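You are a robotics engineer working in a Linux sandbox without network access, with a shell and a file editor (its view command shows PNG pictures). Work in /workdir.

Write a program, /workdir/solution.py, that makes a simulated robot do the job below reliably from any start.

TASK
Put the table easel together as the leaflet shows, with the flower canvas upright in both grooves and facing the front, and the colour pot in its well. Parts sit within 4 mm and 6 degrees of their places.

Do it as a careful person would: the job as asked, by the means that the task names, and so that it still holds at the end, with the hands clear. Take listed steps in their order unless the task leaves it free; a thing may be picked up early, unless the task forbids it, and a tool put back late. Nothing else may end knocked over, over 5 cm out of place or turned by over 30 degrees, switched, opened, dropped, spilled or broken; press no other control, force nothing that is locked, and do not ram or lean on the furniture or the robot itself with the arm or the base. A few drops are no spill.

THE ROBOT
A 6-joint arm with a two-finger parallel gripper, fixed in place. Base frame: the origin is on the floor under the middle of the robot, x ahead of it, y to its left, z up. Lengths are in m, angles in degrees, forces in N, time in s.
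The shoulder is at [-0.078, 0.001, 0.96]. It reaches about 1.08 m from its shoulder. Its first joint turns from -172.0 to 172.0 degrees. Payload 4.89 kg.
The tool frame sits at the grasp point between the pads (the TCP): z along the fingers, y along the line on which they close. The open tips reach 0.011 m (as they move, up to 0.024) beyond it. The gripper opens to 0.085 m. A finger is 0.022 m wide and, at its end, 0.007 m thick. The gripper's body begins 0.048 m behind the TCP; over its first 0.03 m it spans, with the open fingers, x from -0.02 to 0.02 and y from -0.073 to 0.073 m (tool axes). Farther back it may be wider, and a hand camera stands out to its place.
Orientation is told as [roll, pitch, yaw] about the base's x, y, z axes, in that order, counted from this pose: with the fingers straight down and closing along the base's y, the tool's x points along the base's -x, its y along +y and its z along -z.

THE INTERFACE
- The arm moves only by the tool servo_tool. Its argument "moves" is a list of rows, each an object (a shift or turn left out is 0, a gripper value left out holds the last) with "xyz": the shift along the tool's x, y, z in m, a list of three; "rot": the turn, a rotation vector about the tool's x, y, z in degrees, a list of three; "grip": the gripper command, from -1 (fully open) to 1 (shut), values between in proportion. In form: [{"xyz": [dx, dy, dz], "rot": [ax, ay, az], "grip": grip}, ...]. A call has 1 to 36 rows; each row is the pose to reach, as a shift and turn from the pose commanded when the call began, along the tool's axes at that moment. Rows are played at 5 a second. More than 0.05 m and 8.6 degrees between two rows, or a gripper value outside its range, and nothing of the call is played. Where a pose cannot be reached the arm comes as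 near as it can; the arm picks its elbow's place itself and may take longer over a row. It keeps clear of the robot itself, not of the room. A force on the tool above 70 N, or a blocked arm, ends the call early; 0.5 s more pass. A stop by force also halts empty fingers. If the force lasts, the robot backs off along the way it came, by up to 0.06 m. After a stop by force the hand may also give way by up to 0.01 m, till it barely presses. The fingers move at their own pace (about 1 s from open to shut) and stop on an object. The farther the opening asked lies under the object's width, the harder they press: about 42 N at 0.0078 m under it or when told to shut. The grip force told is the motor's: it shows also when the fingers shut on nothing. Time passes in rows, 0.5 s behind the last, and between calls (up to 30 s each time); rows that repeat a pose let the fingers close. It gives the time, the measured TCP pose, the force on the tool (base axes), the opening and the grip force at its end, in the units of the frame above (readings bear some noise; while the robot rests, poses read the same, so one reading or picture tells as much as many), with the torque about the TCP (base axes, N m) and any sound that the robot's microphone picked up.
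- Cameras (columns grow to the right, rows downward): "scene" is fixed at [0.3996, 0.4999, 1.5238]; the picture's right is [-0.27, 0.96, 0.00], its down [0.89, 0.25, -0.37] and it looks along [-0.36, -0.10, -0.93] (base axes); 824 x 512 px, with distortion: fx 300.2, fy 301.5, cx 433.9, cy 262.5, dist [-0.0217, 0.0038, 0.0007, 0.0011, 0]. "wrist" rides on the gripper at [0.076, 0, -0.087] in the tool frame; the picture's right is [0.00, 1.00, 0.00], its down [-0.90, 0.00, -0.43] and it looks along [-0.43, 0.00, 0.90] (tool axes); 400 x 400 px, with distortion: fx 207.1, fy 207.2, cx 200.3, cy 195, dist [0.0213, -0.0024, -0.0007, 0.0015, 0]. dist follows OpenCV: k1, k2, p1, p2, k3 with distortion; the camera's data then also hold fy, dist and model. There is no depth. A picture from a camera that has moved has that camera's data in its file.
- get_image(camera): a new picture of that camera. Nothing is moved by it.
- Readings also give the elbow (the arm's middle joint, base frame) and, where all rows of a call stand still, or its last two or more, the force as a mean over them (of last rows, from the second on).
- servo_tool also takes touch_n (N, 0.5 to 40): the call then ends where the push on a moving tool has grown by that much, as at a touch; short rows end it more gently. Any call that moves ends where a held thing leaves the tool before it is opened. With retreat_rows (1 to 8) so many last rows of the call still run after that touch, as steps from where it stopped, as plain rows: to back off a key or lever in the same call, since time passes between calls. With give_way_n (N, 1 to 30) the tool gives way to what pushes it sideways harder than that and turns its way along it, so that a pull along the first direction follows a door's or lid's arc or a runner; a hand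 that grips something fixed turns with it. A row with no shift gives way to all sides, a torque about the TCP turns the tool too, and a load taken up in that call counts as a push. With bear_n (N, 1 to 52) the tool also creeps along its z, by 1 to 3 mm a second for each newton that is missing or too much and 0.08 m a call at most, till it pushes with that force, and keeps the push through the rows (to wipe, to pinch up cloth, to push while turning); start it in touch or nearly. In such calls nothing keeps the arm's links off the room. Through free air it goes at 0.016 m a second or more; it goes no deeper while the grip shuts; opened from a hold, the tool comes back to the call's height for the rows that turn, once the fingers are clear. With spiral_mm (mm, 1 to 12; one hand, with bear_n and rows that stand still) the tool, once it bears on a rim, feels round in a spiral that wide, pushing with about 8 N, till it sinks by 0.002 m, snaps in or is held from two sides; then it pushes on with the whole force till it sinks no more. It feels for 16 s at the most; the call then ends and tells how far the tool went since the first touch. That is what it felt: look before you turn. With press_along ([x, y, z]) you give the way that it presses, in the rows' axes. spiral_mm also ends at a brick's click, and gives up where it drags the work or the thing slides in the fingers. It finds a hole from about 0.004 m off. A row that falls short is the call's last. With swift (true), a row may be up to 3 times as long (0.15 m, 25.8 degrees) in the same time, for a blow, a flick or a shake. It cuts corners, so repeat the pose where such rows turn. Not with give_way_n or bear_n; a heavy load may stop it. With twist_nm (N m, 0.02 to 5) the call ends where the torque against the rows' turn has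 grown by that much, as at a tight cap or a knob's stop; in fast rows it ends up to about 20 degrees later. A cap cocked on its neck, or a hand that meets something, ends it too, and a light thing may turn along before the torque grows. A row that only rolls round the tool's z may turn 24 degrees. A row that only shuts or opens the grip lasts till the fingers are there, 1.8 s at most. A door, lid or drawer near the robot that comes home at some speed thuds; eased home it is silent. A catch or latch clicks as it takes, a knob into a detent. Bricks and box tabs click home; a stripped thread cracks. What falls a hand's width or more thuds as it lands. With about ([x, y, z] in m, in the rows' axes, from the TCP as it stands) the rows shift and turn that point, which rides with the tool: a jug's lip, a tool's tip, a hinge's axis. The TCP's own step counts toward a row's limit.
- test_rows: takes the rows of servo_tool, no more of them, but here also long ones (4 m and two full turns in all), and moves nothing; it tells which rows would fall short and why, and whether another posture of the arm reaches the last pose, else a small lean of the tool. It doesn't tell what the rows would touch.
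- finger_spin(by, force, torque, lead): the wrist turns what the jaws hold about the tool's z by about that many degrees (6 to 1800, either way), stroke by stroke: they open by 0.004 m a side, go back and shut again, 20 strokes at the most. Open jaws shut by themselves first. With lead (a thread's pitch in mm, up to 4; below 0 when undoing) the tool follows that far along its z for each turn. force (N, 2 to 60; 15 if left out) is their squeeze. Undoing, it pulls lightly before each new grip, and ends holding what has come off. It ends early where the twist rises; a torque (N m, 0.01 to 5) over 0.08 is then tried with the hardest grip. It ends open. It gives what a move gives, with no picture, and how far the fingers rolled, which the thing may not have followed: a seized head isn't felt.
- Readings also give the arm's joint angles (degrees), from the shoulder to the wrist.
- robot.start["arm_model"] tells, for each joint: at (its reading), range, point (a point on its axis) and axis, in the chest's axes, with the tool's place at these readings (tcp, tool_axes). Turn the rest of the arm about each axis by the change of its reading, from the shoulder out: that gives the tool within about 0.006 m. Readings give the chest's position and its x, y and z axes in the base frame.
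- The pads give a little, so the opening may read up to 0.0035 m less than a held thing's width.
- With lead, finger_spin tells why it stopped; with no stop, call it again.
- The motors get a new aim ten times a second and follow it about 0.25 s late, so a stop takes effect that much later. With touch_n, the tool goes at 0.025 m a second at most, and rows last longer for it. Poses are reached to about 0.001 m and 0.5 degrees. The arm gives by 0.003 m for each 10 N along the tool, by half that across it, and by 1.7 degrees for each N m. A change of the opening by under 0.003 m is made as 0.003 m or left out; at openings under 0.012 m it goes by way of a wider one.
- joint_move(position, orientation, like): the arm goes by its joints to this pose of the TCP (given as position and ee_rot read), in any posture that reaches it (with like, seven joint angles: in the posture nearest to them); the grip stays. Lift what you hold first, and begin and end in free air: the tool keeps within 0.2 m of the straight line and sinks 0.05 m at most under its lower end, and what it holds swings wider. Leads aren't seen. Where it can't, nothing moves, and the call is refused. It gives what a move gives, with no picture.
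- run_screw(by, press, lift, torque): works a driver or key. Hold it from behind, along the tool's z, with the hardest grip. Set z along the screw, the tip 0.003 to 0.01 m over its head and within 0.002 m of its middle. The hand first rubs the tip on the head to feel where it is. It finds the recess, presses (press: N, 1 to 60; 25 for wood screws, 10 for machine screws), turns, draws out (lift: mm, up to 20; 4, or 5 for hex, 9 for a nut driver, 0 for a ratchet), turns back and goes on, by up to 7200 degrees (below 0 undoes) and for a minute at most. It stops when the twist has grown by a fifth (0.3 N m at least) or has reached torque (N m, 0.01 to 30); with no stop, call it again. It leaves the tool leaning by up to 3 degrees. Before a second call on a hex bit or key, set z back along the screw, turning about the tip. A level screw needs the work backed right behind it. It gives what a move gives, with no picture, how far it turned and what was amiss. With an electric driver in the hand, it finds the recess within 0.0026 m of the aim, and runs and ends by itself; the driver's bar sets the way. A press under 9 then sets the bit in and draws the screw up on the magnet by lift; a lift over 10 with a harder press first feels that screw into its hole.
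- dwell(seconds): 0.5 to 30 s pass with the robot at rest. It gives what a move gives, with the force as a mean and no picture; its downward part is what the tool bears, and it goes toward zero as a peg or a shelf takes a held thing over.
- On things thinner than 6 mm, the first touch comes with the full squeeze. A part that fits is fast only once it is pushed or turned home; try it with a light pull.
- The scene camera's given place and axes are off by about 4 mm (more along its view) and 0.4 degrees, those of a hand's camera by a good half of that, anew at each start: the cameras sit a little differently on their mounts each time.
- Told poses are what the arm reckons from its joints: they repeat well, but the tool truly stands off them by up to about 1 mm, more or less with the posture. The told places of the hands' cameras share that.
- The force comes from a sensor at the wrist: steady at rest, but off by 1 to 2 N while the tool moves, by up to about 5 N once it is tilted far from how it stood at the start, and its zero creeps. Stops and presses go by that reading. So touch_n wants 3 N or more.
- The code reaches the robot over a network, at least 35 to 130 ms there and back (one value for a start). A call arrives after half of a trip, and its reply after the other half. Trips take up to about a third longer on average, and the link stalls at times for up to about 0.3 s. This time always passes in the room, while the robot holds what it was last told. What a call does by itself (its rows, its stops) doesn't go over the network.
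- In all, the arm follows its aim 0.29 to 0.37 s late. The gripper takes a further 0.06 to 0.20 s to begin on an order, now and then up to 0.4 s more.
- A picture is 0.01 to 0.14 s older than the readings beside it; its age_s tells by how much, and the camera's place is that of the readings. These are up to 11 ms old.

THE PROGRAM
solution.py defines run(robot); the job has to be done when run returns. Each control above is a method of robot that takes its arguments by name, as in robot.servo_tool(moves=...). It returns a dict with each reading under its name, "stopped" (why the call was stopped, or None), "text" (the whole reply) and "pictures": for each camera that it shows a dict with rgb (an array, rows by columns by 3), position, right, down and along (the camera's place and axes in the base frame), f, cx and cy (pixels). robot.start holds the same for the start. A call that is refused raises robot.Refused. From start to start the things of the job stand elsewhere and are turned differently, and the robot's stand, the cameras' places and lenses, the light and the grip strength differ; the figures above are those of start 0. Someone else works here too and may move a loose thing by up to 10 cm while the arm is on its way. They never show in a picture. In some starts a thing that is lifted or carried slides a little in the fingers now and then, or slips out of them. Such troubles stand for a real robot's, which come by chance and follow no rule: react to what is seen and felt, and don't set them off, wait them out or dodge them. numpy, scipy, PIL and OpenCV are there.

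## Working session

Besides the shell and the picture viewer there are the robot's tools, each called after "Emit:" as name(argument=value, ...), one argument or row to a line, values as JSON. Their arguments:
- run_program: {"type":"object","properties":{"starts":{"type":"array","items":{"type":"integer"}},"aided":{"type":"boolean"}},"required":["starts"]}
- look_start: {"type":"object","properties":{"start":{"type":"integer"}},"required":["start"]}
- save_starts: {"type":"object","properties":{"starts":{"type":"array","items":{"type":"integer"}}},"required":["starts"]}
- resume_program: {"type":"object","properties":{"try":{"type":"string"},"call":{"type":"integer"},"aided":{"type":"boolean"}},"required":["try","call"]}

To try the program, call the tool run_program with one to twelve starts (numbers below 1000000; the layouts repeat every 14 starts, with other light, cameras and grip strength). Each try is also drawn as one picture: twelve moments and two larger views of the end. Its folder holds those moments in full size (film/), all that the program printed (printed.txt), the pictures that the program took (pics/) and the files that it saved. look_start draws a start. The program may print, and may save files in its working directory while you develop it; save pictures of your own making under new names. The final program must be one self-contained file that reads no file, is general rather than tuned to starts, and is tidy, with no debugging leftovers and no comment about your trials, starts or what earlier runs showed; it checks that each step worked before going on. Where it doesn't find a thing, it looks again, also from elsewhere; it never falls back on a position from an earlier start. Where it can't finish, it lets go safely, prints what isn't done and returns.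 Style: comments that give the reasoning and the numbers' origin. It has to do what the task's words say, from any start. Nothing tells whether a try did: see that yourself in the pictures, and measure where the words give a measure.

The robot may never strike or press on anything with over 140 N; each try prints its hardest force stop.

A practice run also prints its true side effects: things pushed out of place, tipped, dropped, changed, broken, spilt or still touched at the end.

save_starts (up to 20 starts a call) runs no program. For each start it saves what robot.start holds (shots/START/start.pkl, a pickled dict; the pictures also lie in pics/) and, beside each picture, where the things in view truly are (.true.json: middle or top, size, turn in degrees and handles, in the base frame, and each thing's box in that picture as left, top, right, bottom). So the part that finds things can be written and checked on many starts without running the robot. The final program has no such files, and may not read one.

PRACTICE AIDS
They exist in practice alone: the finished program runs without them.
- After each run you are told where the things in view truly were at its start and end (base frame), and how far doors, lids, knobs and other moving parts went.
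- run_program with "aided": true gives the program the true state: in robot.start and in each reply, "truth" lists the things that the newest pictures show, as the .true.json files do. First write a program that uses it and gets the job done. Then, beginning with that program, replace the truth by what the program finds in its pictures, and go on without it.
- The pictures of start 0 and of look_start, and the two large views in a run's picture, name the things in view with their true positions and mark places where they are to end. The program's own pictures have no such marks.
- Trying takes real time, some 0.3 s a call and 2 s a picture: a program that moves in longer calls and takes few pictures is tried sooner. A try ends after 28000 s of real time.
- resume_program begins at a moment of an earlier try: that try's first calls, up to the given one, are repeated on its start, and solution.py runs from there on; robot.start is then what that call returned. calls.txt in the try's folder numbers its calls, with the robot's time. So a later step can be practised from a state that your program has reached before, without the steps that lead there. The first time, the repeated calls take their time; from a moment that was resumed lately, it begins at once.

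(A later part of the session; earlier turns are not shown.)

View /workdir/tmp/a.png

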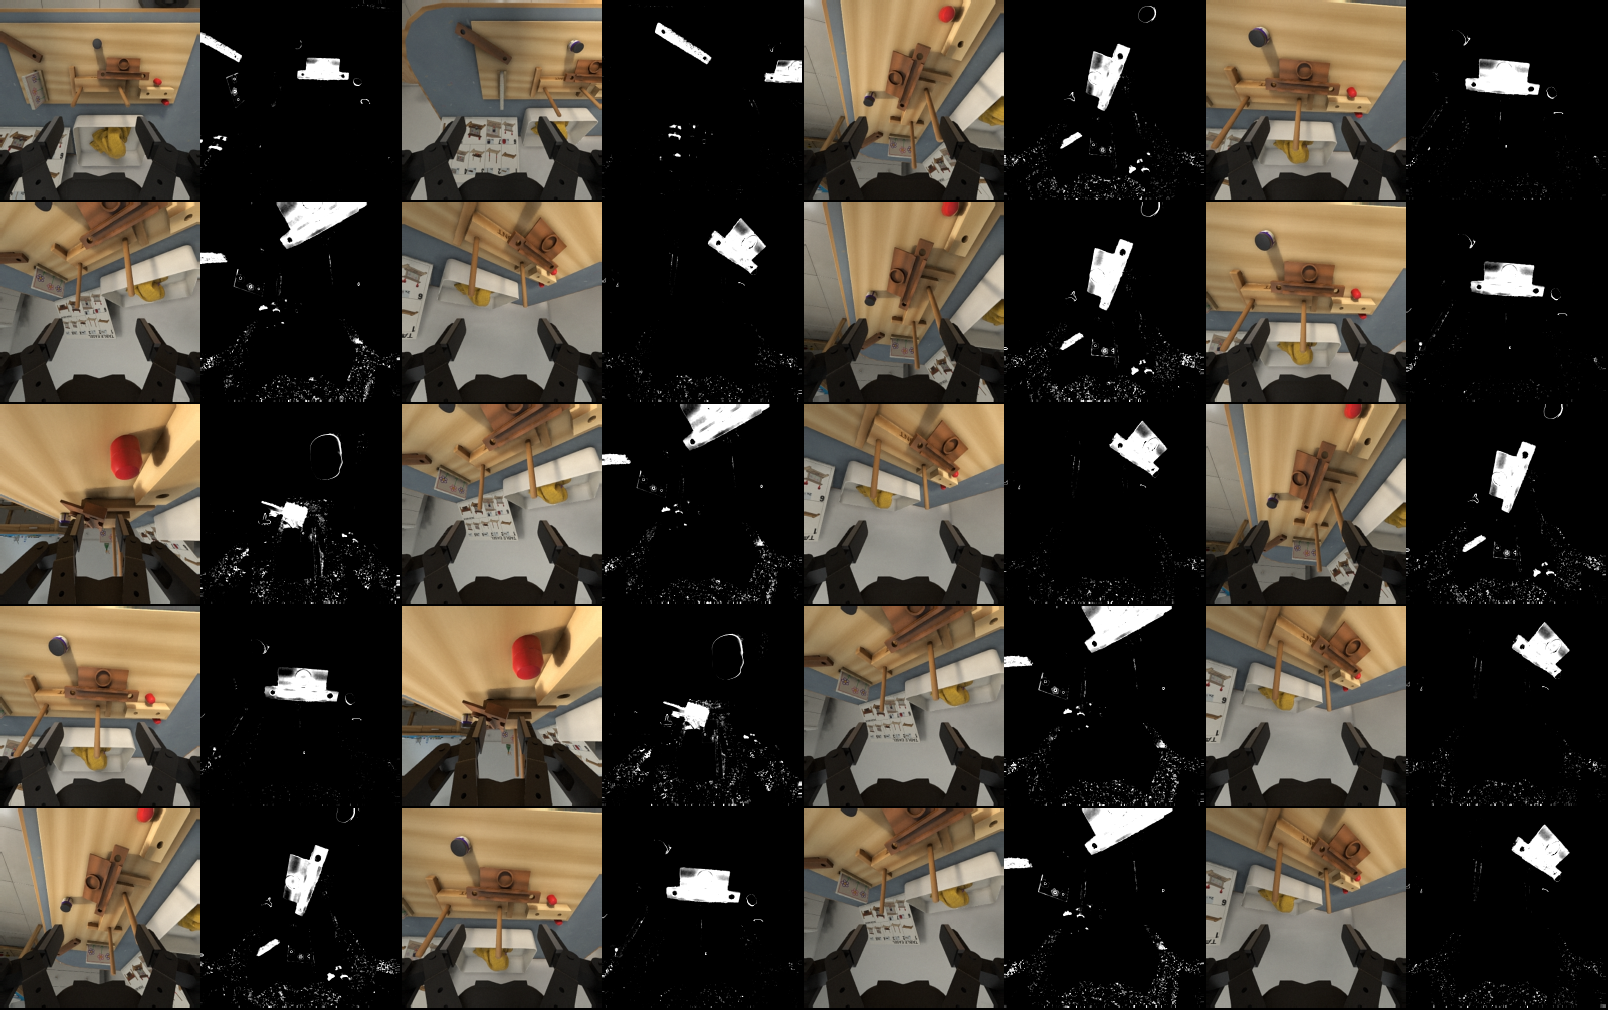

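```bash
cd /workdir && cat src/b_models.py src/e_arm.py; cat tmp/drops.py; cat tmp/t34.py
```

```text
# ----------------------------------------------------------------------------
# The kit. Sizes were measured with the hand camera. Each part has its origin at its
# underside; x runs to the right as seen from the easel's front, y to the back, z up.
# ----------------------------------------------------------------------------

def slab(half_width, y0, y1, z0, z1):
    return (-half_width, half_width, y0, y1, z0, z1)


def hole_pair(z, radius):
    return [(side * 72, 0, z, radius) for side in (-1, 1)]


PITCH = 72 * MM        # from the easel's middle to either post
POST_LENGTH = 170 * MM
SOCKET_DEPTH = 30 * MM
KNOB_HEIGHT = 27 * MM  # to the touch
WELL = np.array([0, -40.5, 5]) * MM  # the well's floor, on the ledge

BOARD = Shape([slab(330, -150, 150, -9, 0)], spacing=8)  # its origin is on its top face
POST_STAND = Shape([slab(63, -20, 20, 0, 30)])
CANVAS_STAND = Shape([slab(65, 7, 14, 0, 13), slab(65, -14, -7, 0, 13)])
FOOT = Shape([slab(95, -33.7, 18, 4, 36), (95, 114.3, -74.3, 59.3, 0, 22), (-114.3, -95, -74.3, 59.3, 0, 22)],
             rims=hole_pair(36, 6.2))
POST = Shape(lathes=[(0, 0, [(4.8, 0), (5.9, 1.5), (5.9, 168.5), (4.8, 170)])], spacing=2)
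LEDGE = Shape([slab(92, -14, 14, 0, 14), slab(62, 7, 14, 14, 20), slab(62, -14, -7, 14, 20), slab(60, -62, -14, 0, 5)],
              lathes=[(0, -40.5, [(20, 5.1), (20, 12.5)])],
              rims=hole_pair(0, 6.8) + hole_pair(14, 6.8) + [(0, -40.5, 12.5, 16.6)])
CANVAS = Shape([slab(60, -6, 6, 0, 90)])
BAR = Shape([slab(92, -14, 14, 6, 20), slab(62, 7, 14, 0, 6), slab(62, -14, -7, 0, 6)],
            rims=hole_pair(6, 6.8) + hole_pair(20, 6.8))
KNOB = Shape(lathes=[(0, 0, [(11.7, 0), (11.7, 20), (8.9, 26.3)])], rims=[(0, 0, 0, 7)], spacing=2)
POT = Shape(lathes=[(0, 0, [(15.6, 0), (15.6, 23.3)]), (0, 0, [(14.4, 29), (14.4, 39)])], spacing=2)

# The table round the board, and space to keep out of behind it: the tub, the leaning leaflet, the wall.
TABLE = Shape([slab(900, -190, 500, -60, -9)], spacing=500)
BACKGROUND = Shape([(-220, 120, 212, 480, -9, 110), (125, 600, 170, 480, -9, 60), (125, 600, 192, 480, 60, 150),
                    (125, 600, 224, 480, 150, 280), slab(900, 480, 600, -9, 900)], spacing=500)

# The two stands are part of the work board. The foot is loose; its usual place only tells where to look first.
FOOT_ON_BOARD = shift(0, 0.060)
POST_STAND_ON_BOARD = shift(-0.225, 0.090)
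CANVAS_STAND_ON_BOARD = shift(0.240, 0.065) @ turn(Z, -90)
USUAL_BOARD_HEIGHT = 0.749  # a 0.74 m table and the 9 mm board; the true height is measured


def fingertip(gap):
    """How far the tips reach past the TCP: they swing on an arc, 11 mm when open, 24 mm near shut."""
    return (24.6 - 0.0025 * (gap / MM - 12) ** 2) * MM


@functools.cache
def _hand(gap):
    inner, tip = gap / 2, fingertip(gap * MM) / MM
    side = [(-11, 11, inner, inner + 7.5, tip - 14, tip),
            (-11, 11, inner, inner + 13, tip - 38, tip - 14),
            (-20, 20, inner + 2, inner + 26, tip - 58, tip - 38),
            (-20, 20, inner * 0.7, 62 + gap * 0.14, -85, tip - 58)]
    fingers = side + [(x0, x1, -y1, -y0, z0, z1) for x0, x1, y0, y1, z0, z1 in side]
    palm = [(-20, 20, -35, 35, -85, -52)]
    body = [(0, 0, [(38, -200), (38, -78)])]
    rear = [(-55, -33, -18, 18, -125, -85), (38, 70, -5, 5, -125, -100), (62, 100, -15, 15, -118, -80)]
    return Shape(fingers + palm, spacing=50), Shape(fingers + palm + rear, body, spacing=50)


def hand(gap):
    """The hand in the tool frame at this opening: the part that the camera sees, and all of it."""
    return _hand(round(gap / MM))


# ----------------------------------------------------------------------------
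# The arm
# ----------------------------------------------------------------------------

DOWN = frame(axes=np.diag([-1.0, 1.0, -1.0]))  # the tool's axes at roll, pitch and yaw 0
FULL_OPENING = 85 * MM
ROWS_PER_CALL = 36


def lean(tool):
    """By how many degrees the fingers point away from straight down."""
    return angle(tool[:3, 2], -Z)


def swing_and_yaw(tool):
    """A tool's axes as a turn about the vertical (degrees), followed by a lean (rotation vector)."""
    plumb = upended(tool, -Z)
    return untwist(tool @ inverse(plumb))[3:], heading(plumb @ DOWN)


def between(a, b, step, step_degrees, yaw_change=None):
    """Evenly spaced tool poses from just after a up to b."""
    (swing_a, yaw_a), (swing_b, yaw_b) = swing_and_yaw(a), swing_and_yaw(b)
    yaw = (yaw_b - yaw_a + 180) % 360 - 180
    if yaw_change is not None:
        yaw += 360 * round((yaw_change - yaw) / 360)
    turned = abs(yaw) + np.degrees(np.linalg.norm(swing_b - swing_a))
    count = max(1, int(np.ceil(max(apart(a, b) / step, turned / step_degrees) - 1e-6)))
    return [twist(np.r_[a[:3, 3] + t * (b - a)[:3, 3], swing_a + t * (swing_b - swing_a)])
            @ turn(Z, yaw_a + t * yaw) @ DOWN for t in np.arange(1, count + 1) / count]


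Posture = collections.namedtuple("Posture", "base elbow roll links")


class Arm:
    """The robot's controls in terms of absolute tool poses."""

    def __init__(self, robot):
        self.robot = robot
        self._read(robot.start)
        self.aim = self.tool
        self.told_mount = inverse(self.tool) @ camera_frame(robot.start["pictures"]["wrist"])
        self.mount = self.told_mount
        # The link lengths, from the joints' axes. The list's third entry is no real joint.
        model = robot.start["arm_model"]
        point, axis = np.array(model["point"]), np.array(model["axis"])
        self.limits = np.array(model["range"], float)
        self.shoulder = point[0] + robot.start["chest position"]
        self.upper, self.fore = (np.linalg.norm(np.cross(axis[1], point[b] - point[a])) for a, b in ((1, 3), (3, 4)))
        self.sideways = abs(axis[1] @ (point[5] - point[0]))
        self.wrist = abs(axis[5] @ (point[6] - point[5]))
        self.hand_length = abs(axis[6] @ (model["tcp"] - point[5]))

    def _read(self, reply):
        axes = Rotation.from_euler("xyz", reply["ee_rot"], degrees=True).as_matrix()
        self.tool = frame(reply["position"], axes) @ DOWN
        self.gap, self.force = reply["finger_gap"], np.array(reply["wrist_force"])

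    def posture(self, tool):
        """The joints (degrees) with the elbow up and points along the wrist, or None if out of reach."""
        pointing = tool[:3, 2]
        wrist = tool[:3, 3] - self.hand_length * pointing
        out = wrist - self.shoulder
        if np.hypot(*out[:2]) < 2 * self.sideways:
            return None
        base = np.arctan2(out[1], out[0]) - np.arcsin(self.sideways / np.hypot(*out[:2]))
        ahead = np.array([np.cos(base), np.sin(base), 0])
        left = np.cross(Z, ahead)
        dip = np.arctan2(-pointing[2], pointing @ ahead)
        across = np.sin(dip) * ahead + np.cos(dip) * Z
        inner = wrist - self.wrist * across
        far, high = (inner - self.shoulder) @ ahead, (inner - self.shoulder)[2]
        cosine = (far ** 2 + high ** 2 - self.upper ** 2 - self.fore ** 2) / (2 * self.upper * self.fore)
        elbow = np.arccos(np.clip(cosine, -1, 1))
        upper = np.arctan2(far, high) - np.arctan2(self.fore * np.sin(elbow), self.upper + self.fore * np.cos(elbow))
        roll = np.arctan2(np.cross(-across, tool[:3, 0]) @ pointing, -across @ tool[:3, 0])
        joints = np.degrees([base, upper, 0, elbow, upper + elbow + np.pi / 2 - dip, np.arccos(pointing @ left), roll])
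        # Some degrees are kept in hand at each limit, and more where the arm would lose a freedom.
        spare = np.array([5, 5, -1, 12, 5, 20, 4])
        if (joints < self.limits[:, 0] + spare).any() or (joints > self.limits[:, 1] - spare).any() or joints[5] < 25:
            return None
        if joints[1] < -12:  # leaning further back, the arm meets its own stand
            return None
        forearm = inner - self.sideways * left
        back = np.sin(upper + elbow) * ahead + np.cos(upper + elbow) * Z
        links = [wrist, wrist + 0.05 * pointing, inner, forearm] + [forearm - d * back for d in (0.07, 0.14, 0.21)]
        return Posture(joints[0], joints[3], joints[6], np.array(links))

    def _servo(self, moves, **options):
        try:
            reply = self.robot.servo_tool(moves=moves, **options)
        except self.robot.Refused as refusal:
            raise Trouble(f"the robot refused a move ({refusal})") from refusal
        self._read(reply)
        return reply

    def play(self, poses, **options):
        """Goes through the poses, a row each. Returns why the robot stopped early, or None."""
        for first in range(0, len(poses), ROWS_PER_CALL):
            batch = poses[first:first + ROWS_PER_CALL]
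            steps = [untwist(inverse(self.aim) @ pose) for pose in batch]
            reply = self._servo([{"xyz": s[:3].tolist(), "rot": np.degrees(s[3:]).tolist()} for s in steps], **options)
            self._track_aim([self.aim] + batch, reply)
            if reply["stopped"]:
                return reply["stopped"]
            if apart(self.tool, batch[-1]) > 8 * MM:
                return "the arm fell short"
        return None

    def _track_aim(self, poses, reply):
        """Rows count from the commanded pose. Keeping track of it spares each move the last one's error."""
        if "on the row's line" in reply["text"]:
            passed = [pose for a, b in zip(poses, poses[1:]) for pose in between(a, b, 0.2 * MM, 1)]
            self.aim = min(passed, key=lambda pose: apart(pose, self.tool))
        elif reply["stopped"] or "now the measured" in reply["text"]:
            self.aim = self.tool
        else:
            error = untwist(inverse(poses[-1]) @ self.tool)
            astray = np.linalg.norm(error[:3]) > 4 * MM or np.linalg.norm(error[3:]) > np.radians(2)
            self.aim = poses[-1] @ twist(error * (1 if astray else 0.1))

    def glide(self, target, step=20 * MM):
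        """A straight move; the last row is repeated so that the arm has settled when it ends."""
        return self.play(between(self.aim, target, step, 6) + [target])

    def creep(self, target, touch, step=4 * MM):
        """A slow straight move that ends at a touch of that many newtons."""
        return self.play(between(self.aim, target, step, 1.5), touch_n=touch)

    def grip(self, opening):
        self._servo([{"grip": float(np.clip(1 - 2 * opening / FULL_OPENING, -1, 1))}])

    def shoot(self):
        picture = self.robot.get_image(camera="wrist")["pictures"]["wrist"]
        # The camera's axes are told more finely than the tool's angles.
        tool = frame(self.tool[:3, 3], (camera_frame(picture) @ inverse(self.told_mount))[:3, :3])
        return Shot(picture, tool @ self.mount, tool, self.gap)

    def scene(self):
        picture = self.robot.get_image(camera="scene")["pictures"]["scene"]
        return Shot(picture, camera_frame(picture))


# Practice only: each part is let fall on its way, and where it lands is noted.
def _drops():
    import random
    plain = Handler.carry
    state = {"rng": None, "n": collections.Counter()}
    def carry(self, part, put):
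        arm, room = self.arm, self.room
        rng = state["rng"] = state["rng"] or random.Random(str(arm.robot.start["position"]))
        if state["n"][part] >= DROPS.get(part.name, 0):
            return plain(self, part, put)
        state["n"][part] += 1
        hover = shift(z=10 * MM) @ self.way_in(part)[0] @ self.spin(part, put) @ inverse(self.in_hand)
        here = arm.aim
        lowest = max(min(here[2, 3], hover[2, 3]), room.board[2, 3] + 50 * MM + here[2, 3] - room.body(here)[:, 2].min())
        rows = room.route(here, hover, lowest)
        k = rng.randrange(1, len(rows) + 1)
        rows = rows + rows[-1:] * 3
        if k > 30:
            arm.play(rows[:k - 30]); rows, k = rows[k - 30:], 30
        moves = [{"xyz": s[:3].tolist(), "rot": np.degrees(s[3:]).tolist()} for s in (untwist(inverse(arm.aim) @ p) for p in rows[:k + 3])]
        for m in moves[k:]:
            m["grip"] = float(np.clip(1 - 2 * (arm.gap + 0.008) / FULL_OPENING, -1, 1))
        arm._servo(moves); arm.aim = arm.tool
        note("DROP", part.name, "row", k, "of", len(rows) - 3, "at", apply(inverse(room.foot.pose) @ self.carried(), part.shape.middle) * 1000)
        arm.grip(0)
        arm.robot.dwell(seconds=2)
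        arm.robot.get_image(camera="scene")
        for t in TRUTH or []:
            if t["name"].endswith(part.name):
                note("LANDED", t["name"], apply(inverse(room.foot.pose), t["centre"]) * 1000, "tilt", t.get("tilt"), "yaw", t.get("yaw"))
        raise Trouble("dropped")
    Handler.carry = carry
_drops()
# free search on logged pictures
exec(open('tmp/dev.py').read())
import re
np.set_printoptions(precision=1)
def setup(run):
    arm,S=shots_of(run);tr=open(f'runs/{run}/trace.txt').read()
    m=np.array(re.search(r'calibrated \[(.*?)\]',tr).group(1).split(),float)/1000
    b=np.array(re.search(r'\nboard \[(.*?)\]',tr).group(1).split(),float)/1000
    arm.mount=arm.told_mount@twist(m);S=[s for s in S if s.tool is not None]
    for s in S: s.camera=s.tool@arm.mount
    room=Room(arm);room.set_board(twist(b));return arm,room,S,Finder(room,board_colour(S[1:4],room.board))
def truth_at(S,k):
    T={}
    for s in S[max(0,k-3):k+4]:
        for t in s.truth:
            if 'yaw' in t: T[(t['name'],tuple(np.round(t['centre'],2)))]=t
    return list(T.values())
def fill(room,T,part):
    T=list(T)
    f=[t for t in T if 'foot' in t['name']];room.foot.pose=frame([*f[0]['centre'][:2],.749])@turn(Z,f[0]['yaw'])@shift(0,.0075) if f else room.board@FOOT_ON_BOARD
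    mine=None
    for p in room.parts:
        t=[t for t in T if t['name'].split()[-1]==p.name.split()[-1]];p.pose=None
        if t:
            T.remove(t[0])
            if p is part: mine=t[0]
            else: p.pose=true_pose(t[0])[1]
    return mine
if __name__=='__main__':
  tiles=[]
  for run in sys.argv[1:]:
    arm,room,S,F=setup(run);part=room.part(LEDGE);part.upset=True
    t=fill(room,truth_at(S,len(S)-2),part);print(run,t['centre'],t['tilt'],t['yaw'])
    for name,shots,st in (('close',S[-2:],(np.array(t['centre']),.24,.24)),('far',S[-13:-10],(apply(room.board,[0,.05,0]),.6,.28))):
        t0=time.time();found=F.search(part,shots,*st)
        print(' ',name,'%.0fs'%(time.time()-t0),[('%.2f'%s.score,(apply(s.pose,LEDGE.middle)-t['centre'])*1000,int(angle(s.pose[:3,2],Z))) for s in found[:4]])
        tiles.append(draw(shots[-2],[(LEDGE,s.pose) for s in found[:1]],1))
  mont(tiles,4)
```

```bash
cd /workdir && cat src/a_geometry.py | sed -n 1,215p; cat tmp/hook.py; cat tmp/s.sh
```

```text
import collections
import contextlib
import dataclasses
import functools
import itertools

import cv2
import numpy as np
from scipy import ndimage
from scipy.spatial.transform import Rotation

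MM = 0.001
X, Y, Z = np.eye(3)


class Trouble(Exception):
    """A step did not work out; the caller may look again and retry."""


# ----------------------------------------------------------------------------
# Rigid frames, as 4 x 4 matrices
# ----------------------------------------------------------------------------

def frame(origin=(0, 0, 0), axes=np.eye(3)):
    pose = np.eye(4)
    pose[:3, :3], pose[:3, 3] = axes, origin
    return pose


def shift(x=0.0, y=0.0, z=0.0):
    return frame((x, y, z))


def turn(axis, degrees):
    return frame(axes=Rotation.from_rotvec(np.radians(degrees) * np.asarray(axis, float)).as_matrix())


def twist(six):
    """A shift (m) and a rotation vector (rad) as a frame."""
    return frame(six[:3], Rotation.from_rotvec(six[3:]).as_matrix())


def untwist(pose):
    return np.r_[pose[:3, 3], Rotation.from_matrix(pose[:3, :3]).as_rotvec()]


def inverse(pose):
    return frame(-pose[:3, :3].T @ pose[:3, 3], pose[:3, :3].T)


def apply(pose, points):
    return np.asarray(points) @ pose[:3, :3].T + pose[:3, 3]


def unit(vectors):
    return vectors / np.maximum(np.linalg.norm(vectors, axis=-1, keepdims=True), 1e-12)


def heading(pose):
    """The direction of the frame's x axis seen from above, in degrees."""
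    return np.degrees(np.arctan2(pose[1, 0], pose[0, 0]))


def angle(a, b):
    return np.degrees(np.arccos(np.clip(unit(a) @ unit(b), -1, 1)))


def apart(a, b):
    return np.linalg.norm(a[:3, 3] - b[:3, 3])


def line(a, b, step):
    """Evenly spaced frames from just after a up to b."""
    count, change = max(1, int(np.ceil(apart(a, b) / step))), untwist(inverse(a) @ b)
    return [a @ twist(change * k / count) for k in range(1, count + 1)]


def upended(pose, direction):
    """The frame swung the short way, about its origin, till its z points along direction."""
    swing = Rotation.align_vectors([direction], [pose[:3, 2]])[0]
    return frame(pose[:3, 3], swing.as_matrix() @ pose[:3, :3])


# ----------------------------------------------------------------------------
# Solid models, which serve both to find things in pictures and to keep clear of them
# ----------------------------------------------------------------------------

class Shape:
    """A union of simple solids, given in mm.

    boxes:  (x0, x1, y0, y1, z0, z1)
    lathes: (x, y, outline), convex bodies turned about z; outline lists (radius, z) upward
    rims:   (x, y, z, radius), the mouths of holes
    """

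    def __init__(self, boxes=(), lathes=(), rims=(), spacing=3.0):
        self.boxes = np.array(boxes, float).reshape(-1, 3, 2) * MM
        self.lathes = [(np.array([x, y, 0.0]) * MM, np.array(outline, float) * MM) for x, y, outline in lathes]
        self.rims = np.array(rims, float).reshape(-1, 4) * MM
        self.spacing = spacing * MM
        self.sharp = self._sharp_edges()
        self.hulls = [np.array(list(itertools.product(*box))) for box in self.boxes]
        self.hulls += [np.vstack([self._ring(centre + z * Z, r, 16)[0] for r, z in outline])
                       for centre, outline in self.lathes]
        self.corners = np.vstack(self.hulls)
        self.middle = (self.corners.min(0) + self.corners.max(0)) / 2
        self.radius = np.linalg.norm(self.corners - self.middle, axis=1).max()

    def skin(self):
        """Points all over the surface, 7 mm apart at most."""
        def marks(low, high):
            return np.linspace(low, high, int(np.ceil((high - low) / (7 * MM))) + 1)

        found = []
        for box in self.boxes:
            grid = np.stack(np.meshgrid(*(marks(*span) for span in box)), -1).reshape(-1, 3)
            found.append(grid[np.isclose(grid[:, :, None], box).any((1, 2))])
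        for centre, outline in self.lathes:
            radius = outline[:, 0].max()
            found += [self._ring(centre + z * Z, radius, max(12, int(radius / MM)))[0]
                      for z in marks(outline[0, 1], outline[-1, 1])]
        points = np.vstack(found)
        return points[self.distance(points) > -0.1 * MM]

    def core(self):
        """Points well inside the shape: wherever they are seen from, the picture has the shape's colour."""
        points = np.random.default_rng(0).uniform(self.corners.min(0), self.corners.max(0), (4000, 3))
        return points[self.distance(points) < -2 * MM][:200]

    def resting(self, up):
        """The pose in which the shape stands on the origin with this axis of its own upward."""
        pose = frame(axes=Rotation.align_vectors([Z], [up])[0].as_matrix())
        return shift(*-apply(pose, self.middle)[:2], -apply(pose, self.corners)[:, 2].min()) @ pose

    def _ring(self, centre, radius, count=None):
        count = count or max(24, int(2 * np.pi * radius / self.spacing))
        phi = np.arange(count) * 2 * np.pi / count
        outward = np.c_[np.cos(phi), np.sin(phi), 0 * phi]
        return centre + radius * outward, np.cross(Z, outward)

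    def _sharp_edges(self):
        """Points and tangents along the rims and along those box edges that are no flat seams."""
        found = [np.zeros((2, 0, 3))] + [self._ring(rim[:3], rim[3]) for rim in self.rims]
        for box, k in itertools.product(self.boxes, range(3)):
            i, j = (k + 1) % 3, (k + 2) % 3
            count = max(1, round((box[k, 1] - box[k, 0]) / self.spacing))
            for a, b in itertools.product(box[i], box[j]):
                points = np.zeros((count, 3))
                points[:, i], points[:, j] = a, b
                points[:, k] = box[k, 0] + (np.arange(count) + 0.5) / count * (box[k, 1] - box[k, 0])
                # At a true edge one or three of the four quadrants round it are solid.
                solid = sum(self.distance(points + 0.1 * MM * (u * np.eye(3)[i] + v * np.eye(3)[j])) < 0
                            for u in (-1, 1) for v in (-1, 1))
                points = points[solid % 2 == 1]
                found.append((points, np.tile(np.eye(3)[k], (len(points), 1))))
        return [np.vstack(column) for column in zip(*found)]

    def _turned_edges(self, centre, outline, eye):
        """Where a lathe turns away from the eye, and its sharp circles that face the eye."""
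        profile = np.vstack([[0, outline[0, 1]], outline, [0, outline[-1, 1]]])
        normals = unit(np.diff(profile, axis=0) @ [[0, -1], [1, 0]])
        eye = eye - centre
        for k, (r, z) in enumerate(outline):
            points, tangents = self._ring(z * Z, r)
            radial = np.cross(tangents, Z) @ eye - r
            below, above = (n[0] * radial + n[1] * (eye[2] - z) > 0 for n in normals[k:k + 2])
            keep = below | above if normals[k] @ normals[k + 1] < 0.6 else below ^ above
            yield centre + points[keep], tangents[keep]
        for (r0, z0), (r1, z1), n in zip(outline, outline[1:], normals[1:]):
            cosine = (r0 - n[1] * (eye[2] - z0) / max(n[0], 1e-6)) / max(np.hypot(*eye[:2]), 1e-6)
            if abs(cosine) < 1:
                for phi in np.arctan2(eye[1], eye[0]) + np.arccos(cosine) * np.array([-1, 1]):
                    outward = np.array([np.cos(phi), np.sin(phi), 0])
                    start, run = r0 * outward + z0 * Z, (r1 - r0) * outward + (z1 - z0) * Z
                    count = max(1, round(np.linalg.norm(run) / self.spacing))
                    yield (centre + start + np.outer((np.arange(count) + 0.5) / count, run),
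                           np.tile(unit(run), (count, 1)))

    def edges(self, eye):
        """Points and tangents of the edges that show from the eye (all in the shape's frame)."""
        points, tangents = self.sharp
        facing = self.distance(points + 0.5 * MM * unit(eye - points)) > -0.01 * MM
        found = [(points[facing], tangents[facing])]
        for centre, outline in self.lathes:
            found += self._turned_edges(centre, outline, eye)
        points, tangents = (np.vstack(column) for column in zip(*found))
        seen = ~self.hides(points, eye, boxes_only=True)
        return points[seen], tangents[seen]

    def hides(self, points, eye, margin=-0.05 * MM, boxes_only=False):
        """Which of the points lie behind this shape, grown by the margin, as seen from the eye."""
        def blocks(box, points):
            rays = eye - points + 1e-12
            a, b = (box[:, 0] - margin - points) / rays, (box[:, 1] + margin - points) / rays
            enter, leave = np.minimum(a, b).max(1), np.maximum(a, b).min(1)
            return (enter < leave) & (leave > 0) & (enter < 1)

        hidden = blocks(np.c_[self.corners.min(0), self.corners.max(0)], points)
        hulls, doubtful = self.hulls[:len(self.boxes) if boxes_only else None], points[hidden]
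        hidden[hidden] = np.any([blocks(np.c_[hull.min(0), hull.max(0)], doubtful) for hull in hulls], axis=0)
        return hidden

    def distance(self, points):
        """From each point to the shape, negative inside; lathes count as their enclosing cylinders."""
        nearest = np.full(points.shape[:-1], np.inf)
        gaps = [np.maximum(box[:, 0] - points, points - box[:, 1]) for box in self.boxes]
        for centre, outline in self.lathes:
            radial = np.linalg.norm((points - centre)[..., :2], axis=-1) - outline[:, 0].max()
            axial = np.maximum(outline[0, 1] - points[..., 2], points[..., 2] - outline[-1, 1])
            gaps.append(np.stack([radial, axial], -1))
        for gap in gaps:
            nearest = np.minimum(nearest, np.linalg.norm(np.maximum(gap, 0), axis=-1) + np.minimum(gap.max(-1), 0))
        return nearest


_plain_run = run
def run(robot):
    import pickle, time, builtins
    global print
    log = [("start", {}, robot.start)]
    trace = open("trace.txt", "w")
    def note(*a):
        builtins.print(*a, file=trace, flush=True)
    def loud(*a):
        note("!!", *a); builtins.print(*a)
    print = loud
    globals()["note"] = note
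    class Spy:
        start, Refused = robot.start, robot.Refused
        def __getattr__(self, name):
            def call(**k):
                r = getattr(robot, name)(**k)
                log.append((name, k, r))
                if name != "get_image":
                    m = k.get("moves", [{}])
                    note("   #%d %s t=%.1f n=%d %s p=%s r=%s F=%s gap=%s %s" % (len(log) - 1, name[:5], r["clock"], len(m), {a: b for a, b in k.items() if a != "moves"} or ("grip" if "grip" in m[0] else ""), r["position"], r["ee_rot"], r["wrist_force"], r["finger_gap"], (r["stopped"] or "")[:70]), " ".join(l[:150] for l in r["text"].split("\n") if "sound" in l or "heard" in l or "out of reach" in l))
                else:
                    note("   #%d picture %d" % (len(log) - 1, sum(l[0] == "get_image" for l in log)))
                    globals()["TRUTH"] = r.get("truth")
                return r
            return call
    np.set_printoptions(precision=1, suppress=True, linewidth=200)
    try:
        _plain_run(Spy())
    finally:
        pickle.dump(log, open("log.pkl", "wb"))
        note("cpu", time.process_time())


TRUTH = None
def err(shape, pose):
    """Offset of an estimate from the nearest true thing of its kind, in mm."""
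    name = {POST: "post", KNOB: "knob", LEDGE: "ledge", CANVAS: "canvas", BAR: "bar", POT: "pot", FOOT: "foot"}[shape]
    m = apply(pose, shape.middle)
    if shape is FOOT: m = apply(pose, [0, -0.0075, 0.018])
    c = [t for t in TRUTH or [] if t["name"].split()[-1] == name]
    s = "at %s tilt %.1f yaw %.1f" % (m * 1000, angle(pose[:3, 2], Z), heading(pose))
    if c:
        t = min(c, key=lambda t: np.linalg.norm(m - t["centre"]))
        s += " ERR %s true tilt %s yaw %s" % ((m - t["centre"]) * 1000, t["tilt"], t["yaw"])
    return s
#!/bin/bash
# summary of a run
grep -E "^(=====|hold|poke|pressed|direct|stopover|!!|paint)" runs/$1/trace.txt | awk '
/^=====/{printf "\n%s %s %s:", $2,$3,$4; next}
/^poke/{for(i=1;i<=NF;i++) if($i=="height") printf " p%.1f", $(i+1); next}
/^hold/{s=($2=="SLID")?"SLID":"h"; for(i=1;i<=NF;i++) if($i=="px") printf " %s%s", s,$(i-1); next}
/^pressed/{printf " press%.1f",$2; next}
/^direct/{printf " D%.1f(%d/%d)",$2,$3+.5,$4+.5; next}
/^stopover/{printf " VIA%.1f(%d/%d)",$2,$3+.5,$4+.5; next}
/^paint/{gsub(/np.float64/,"");printf " %s", substr($0,1,12); next}
{printf " [%s]", substr($0,4,70)}'; echo
```

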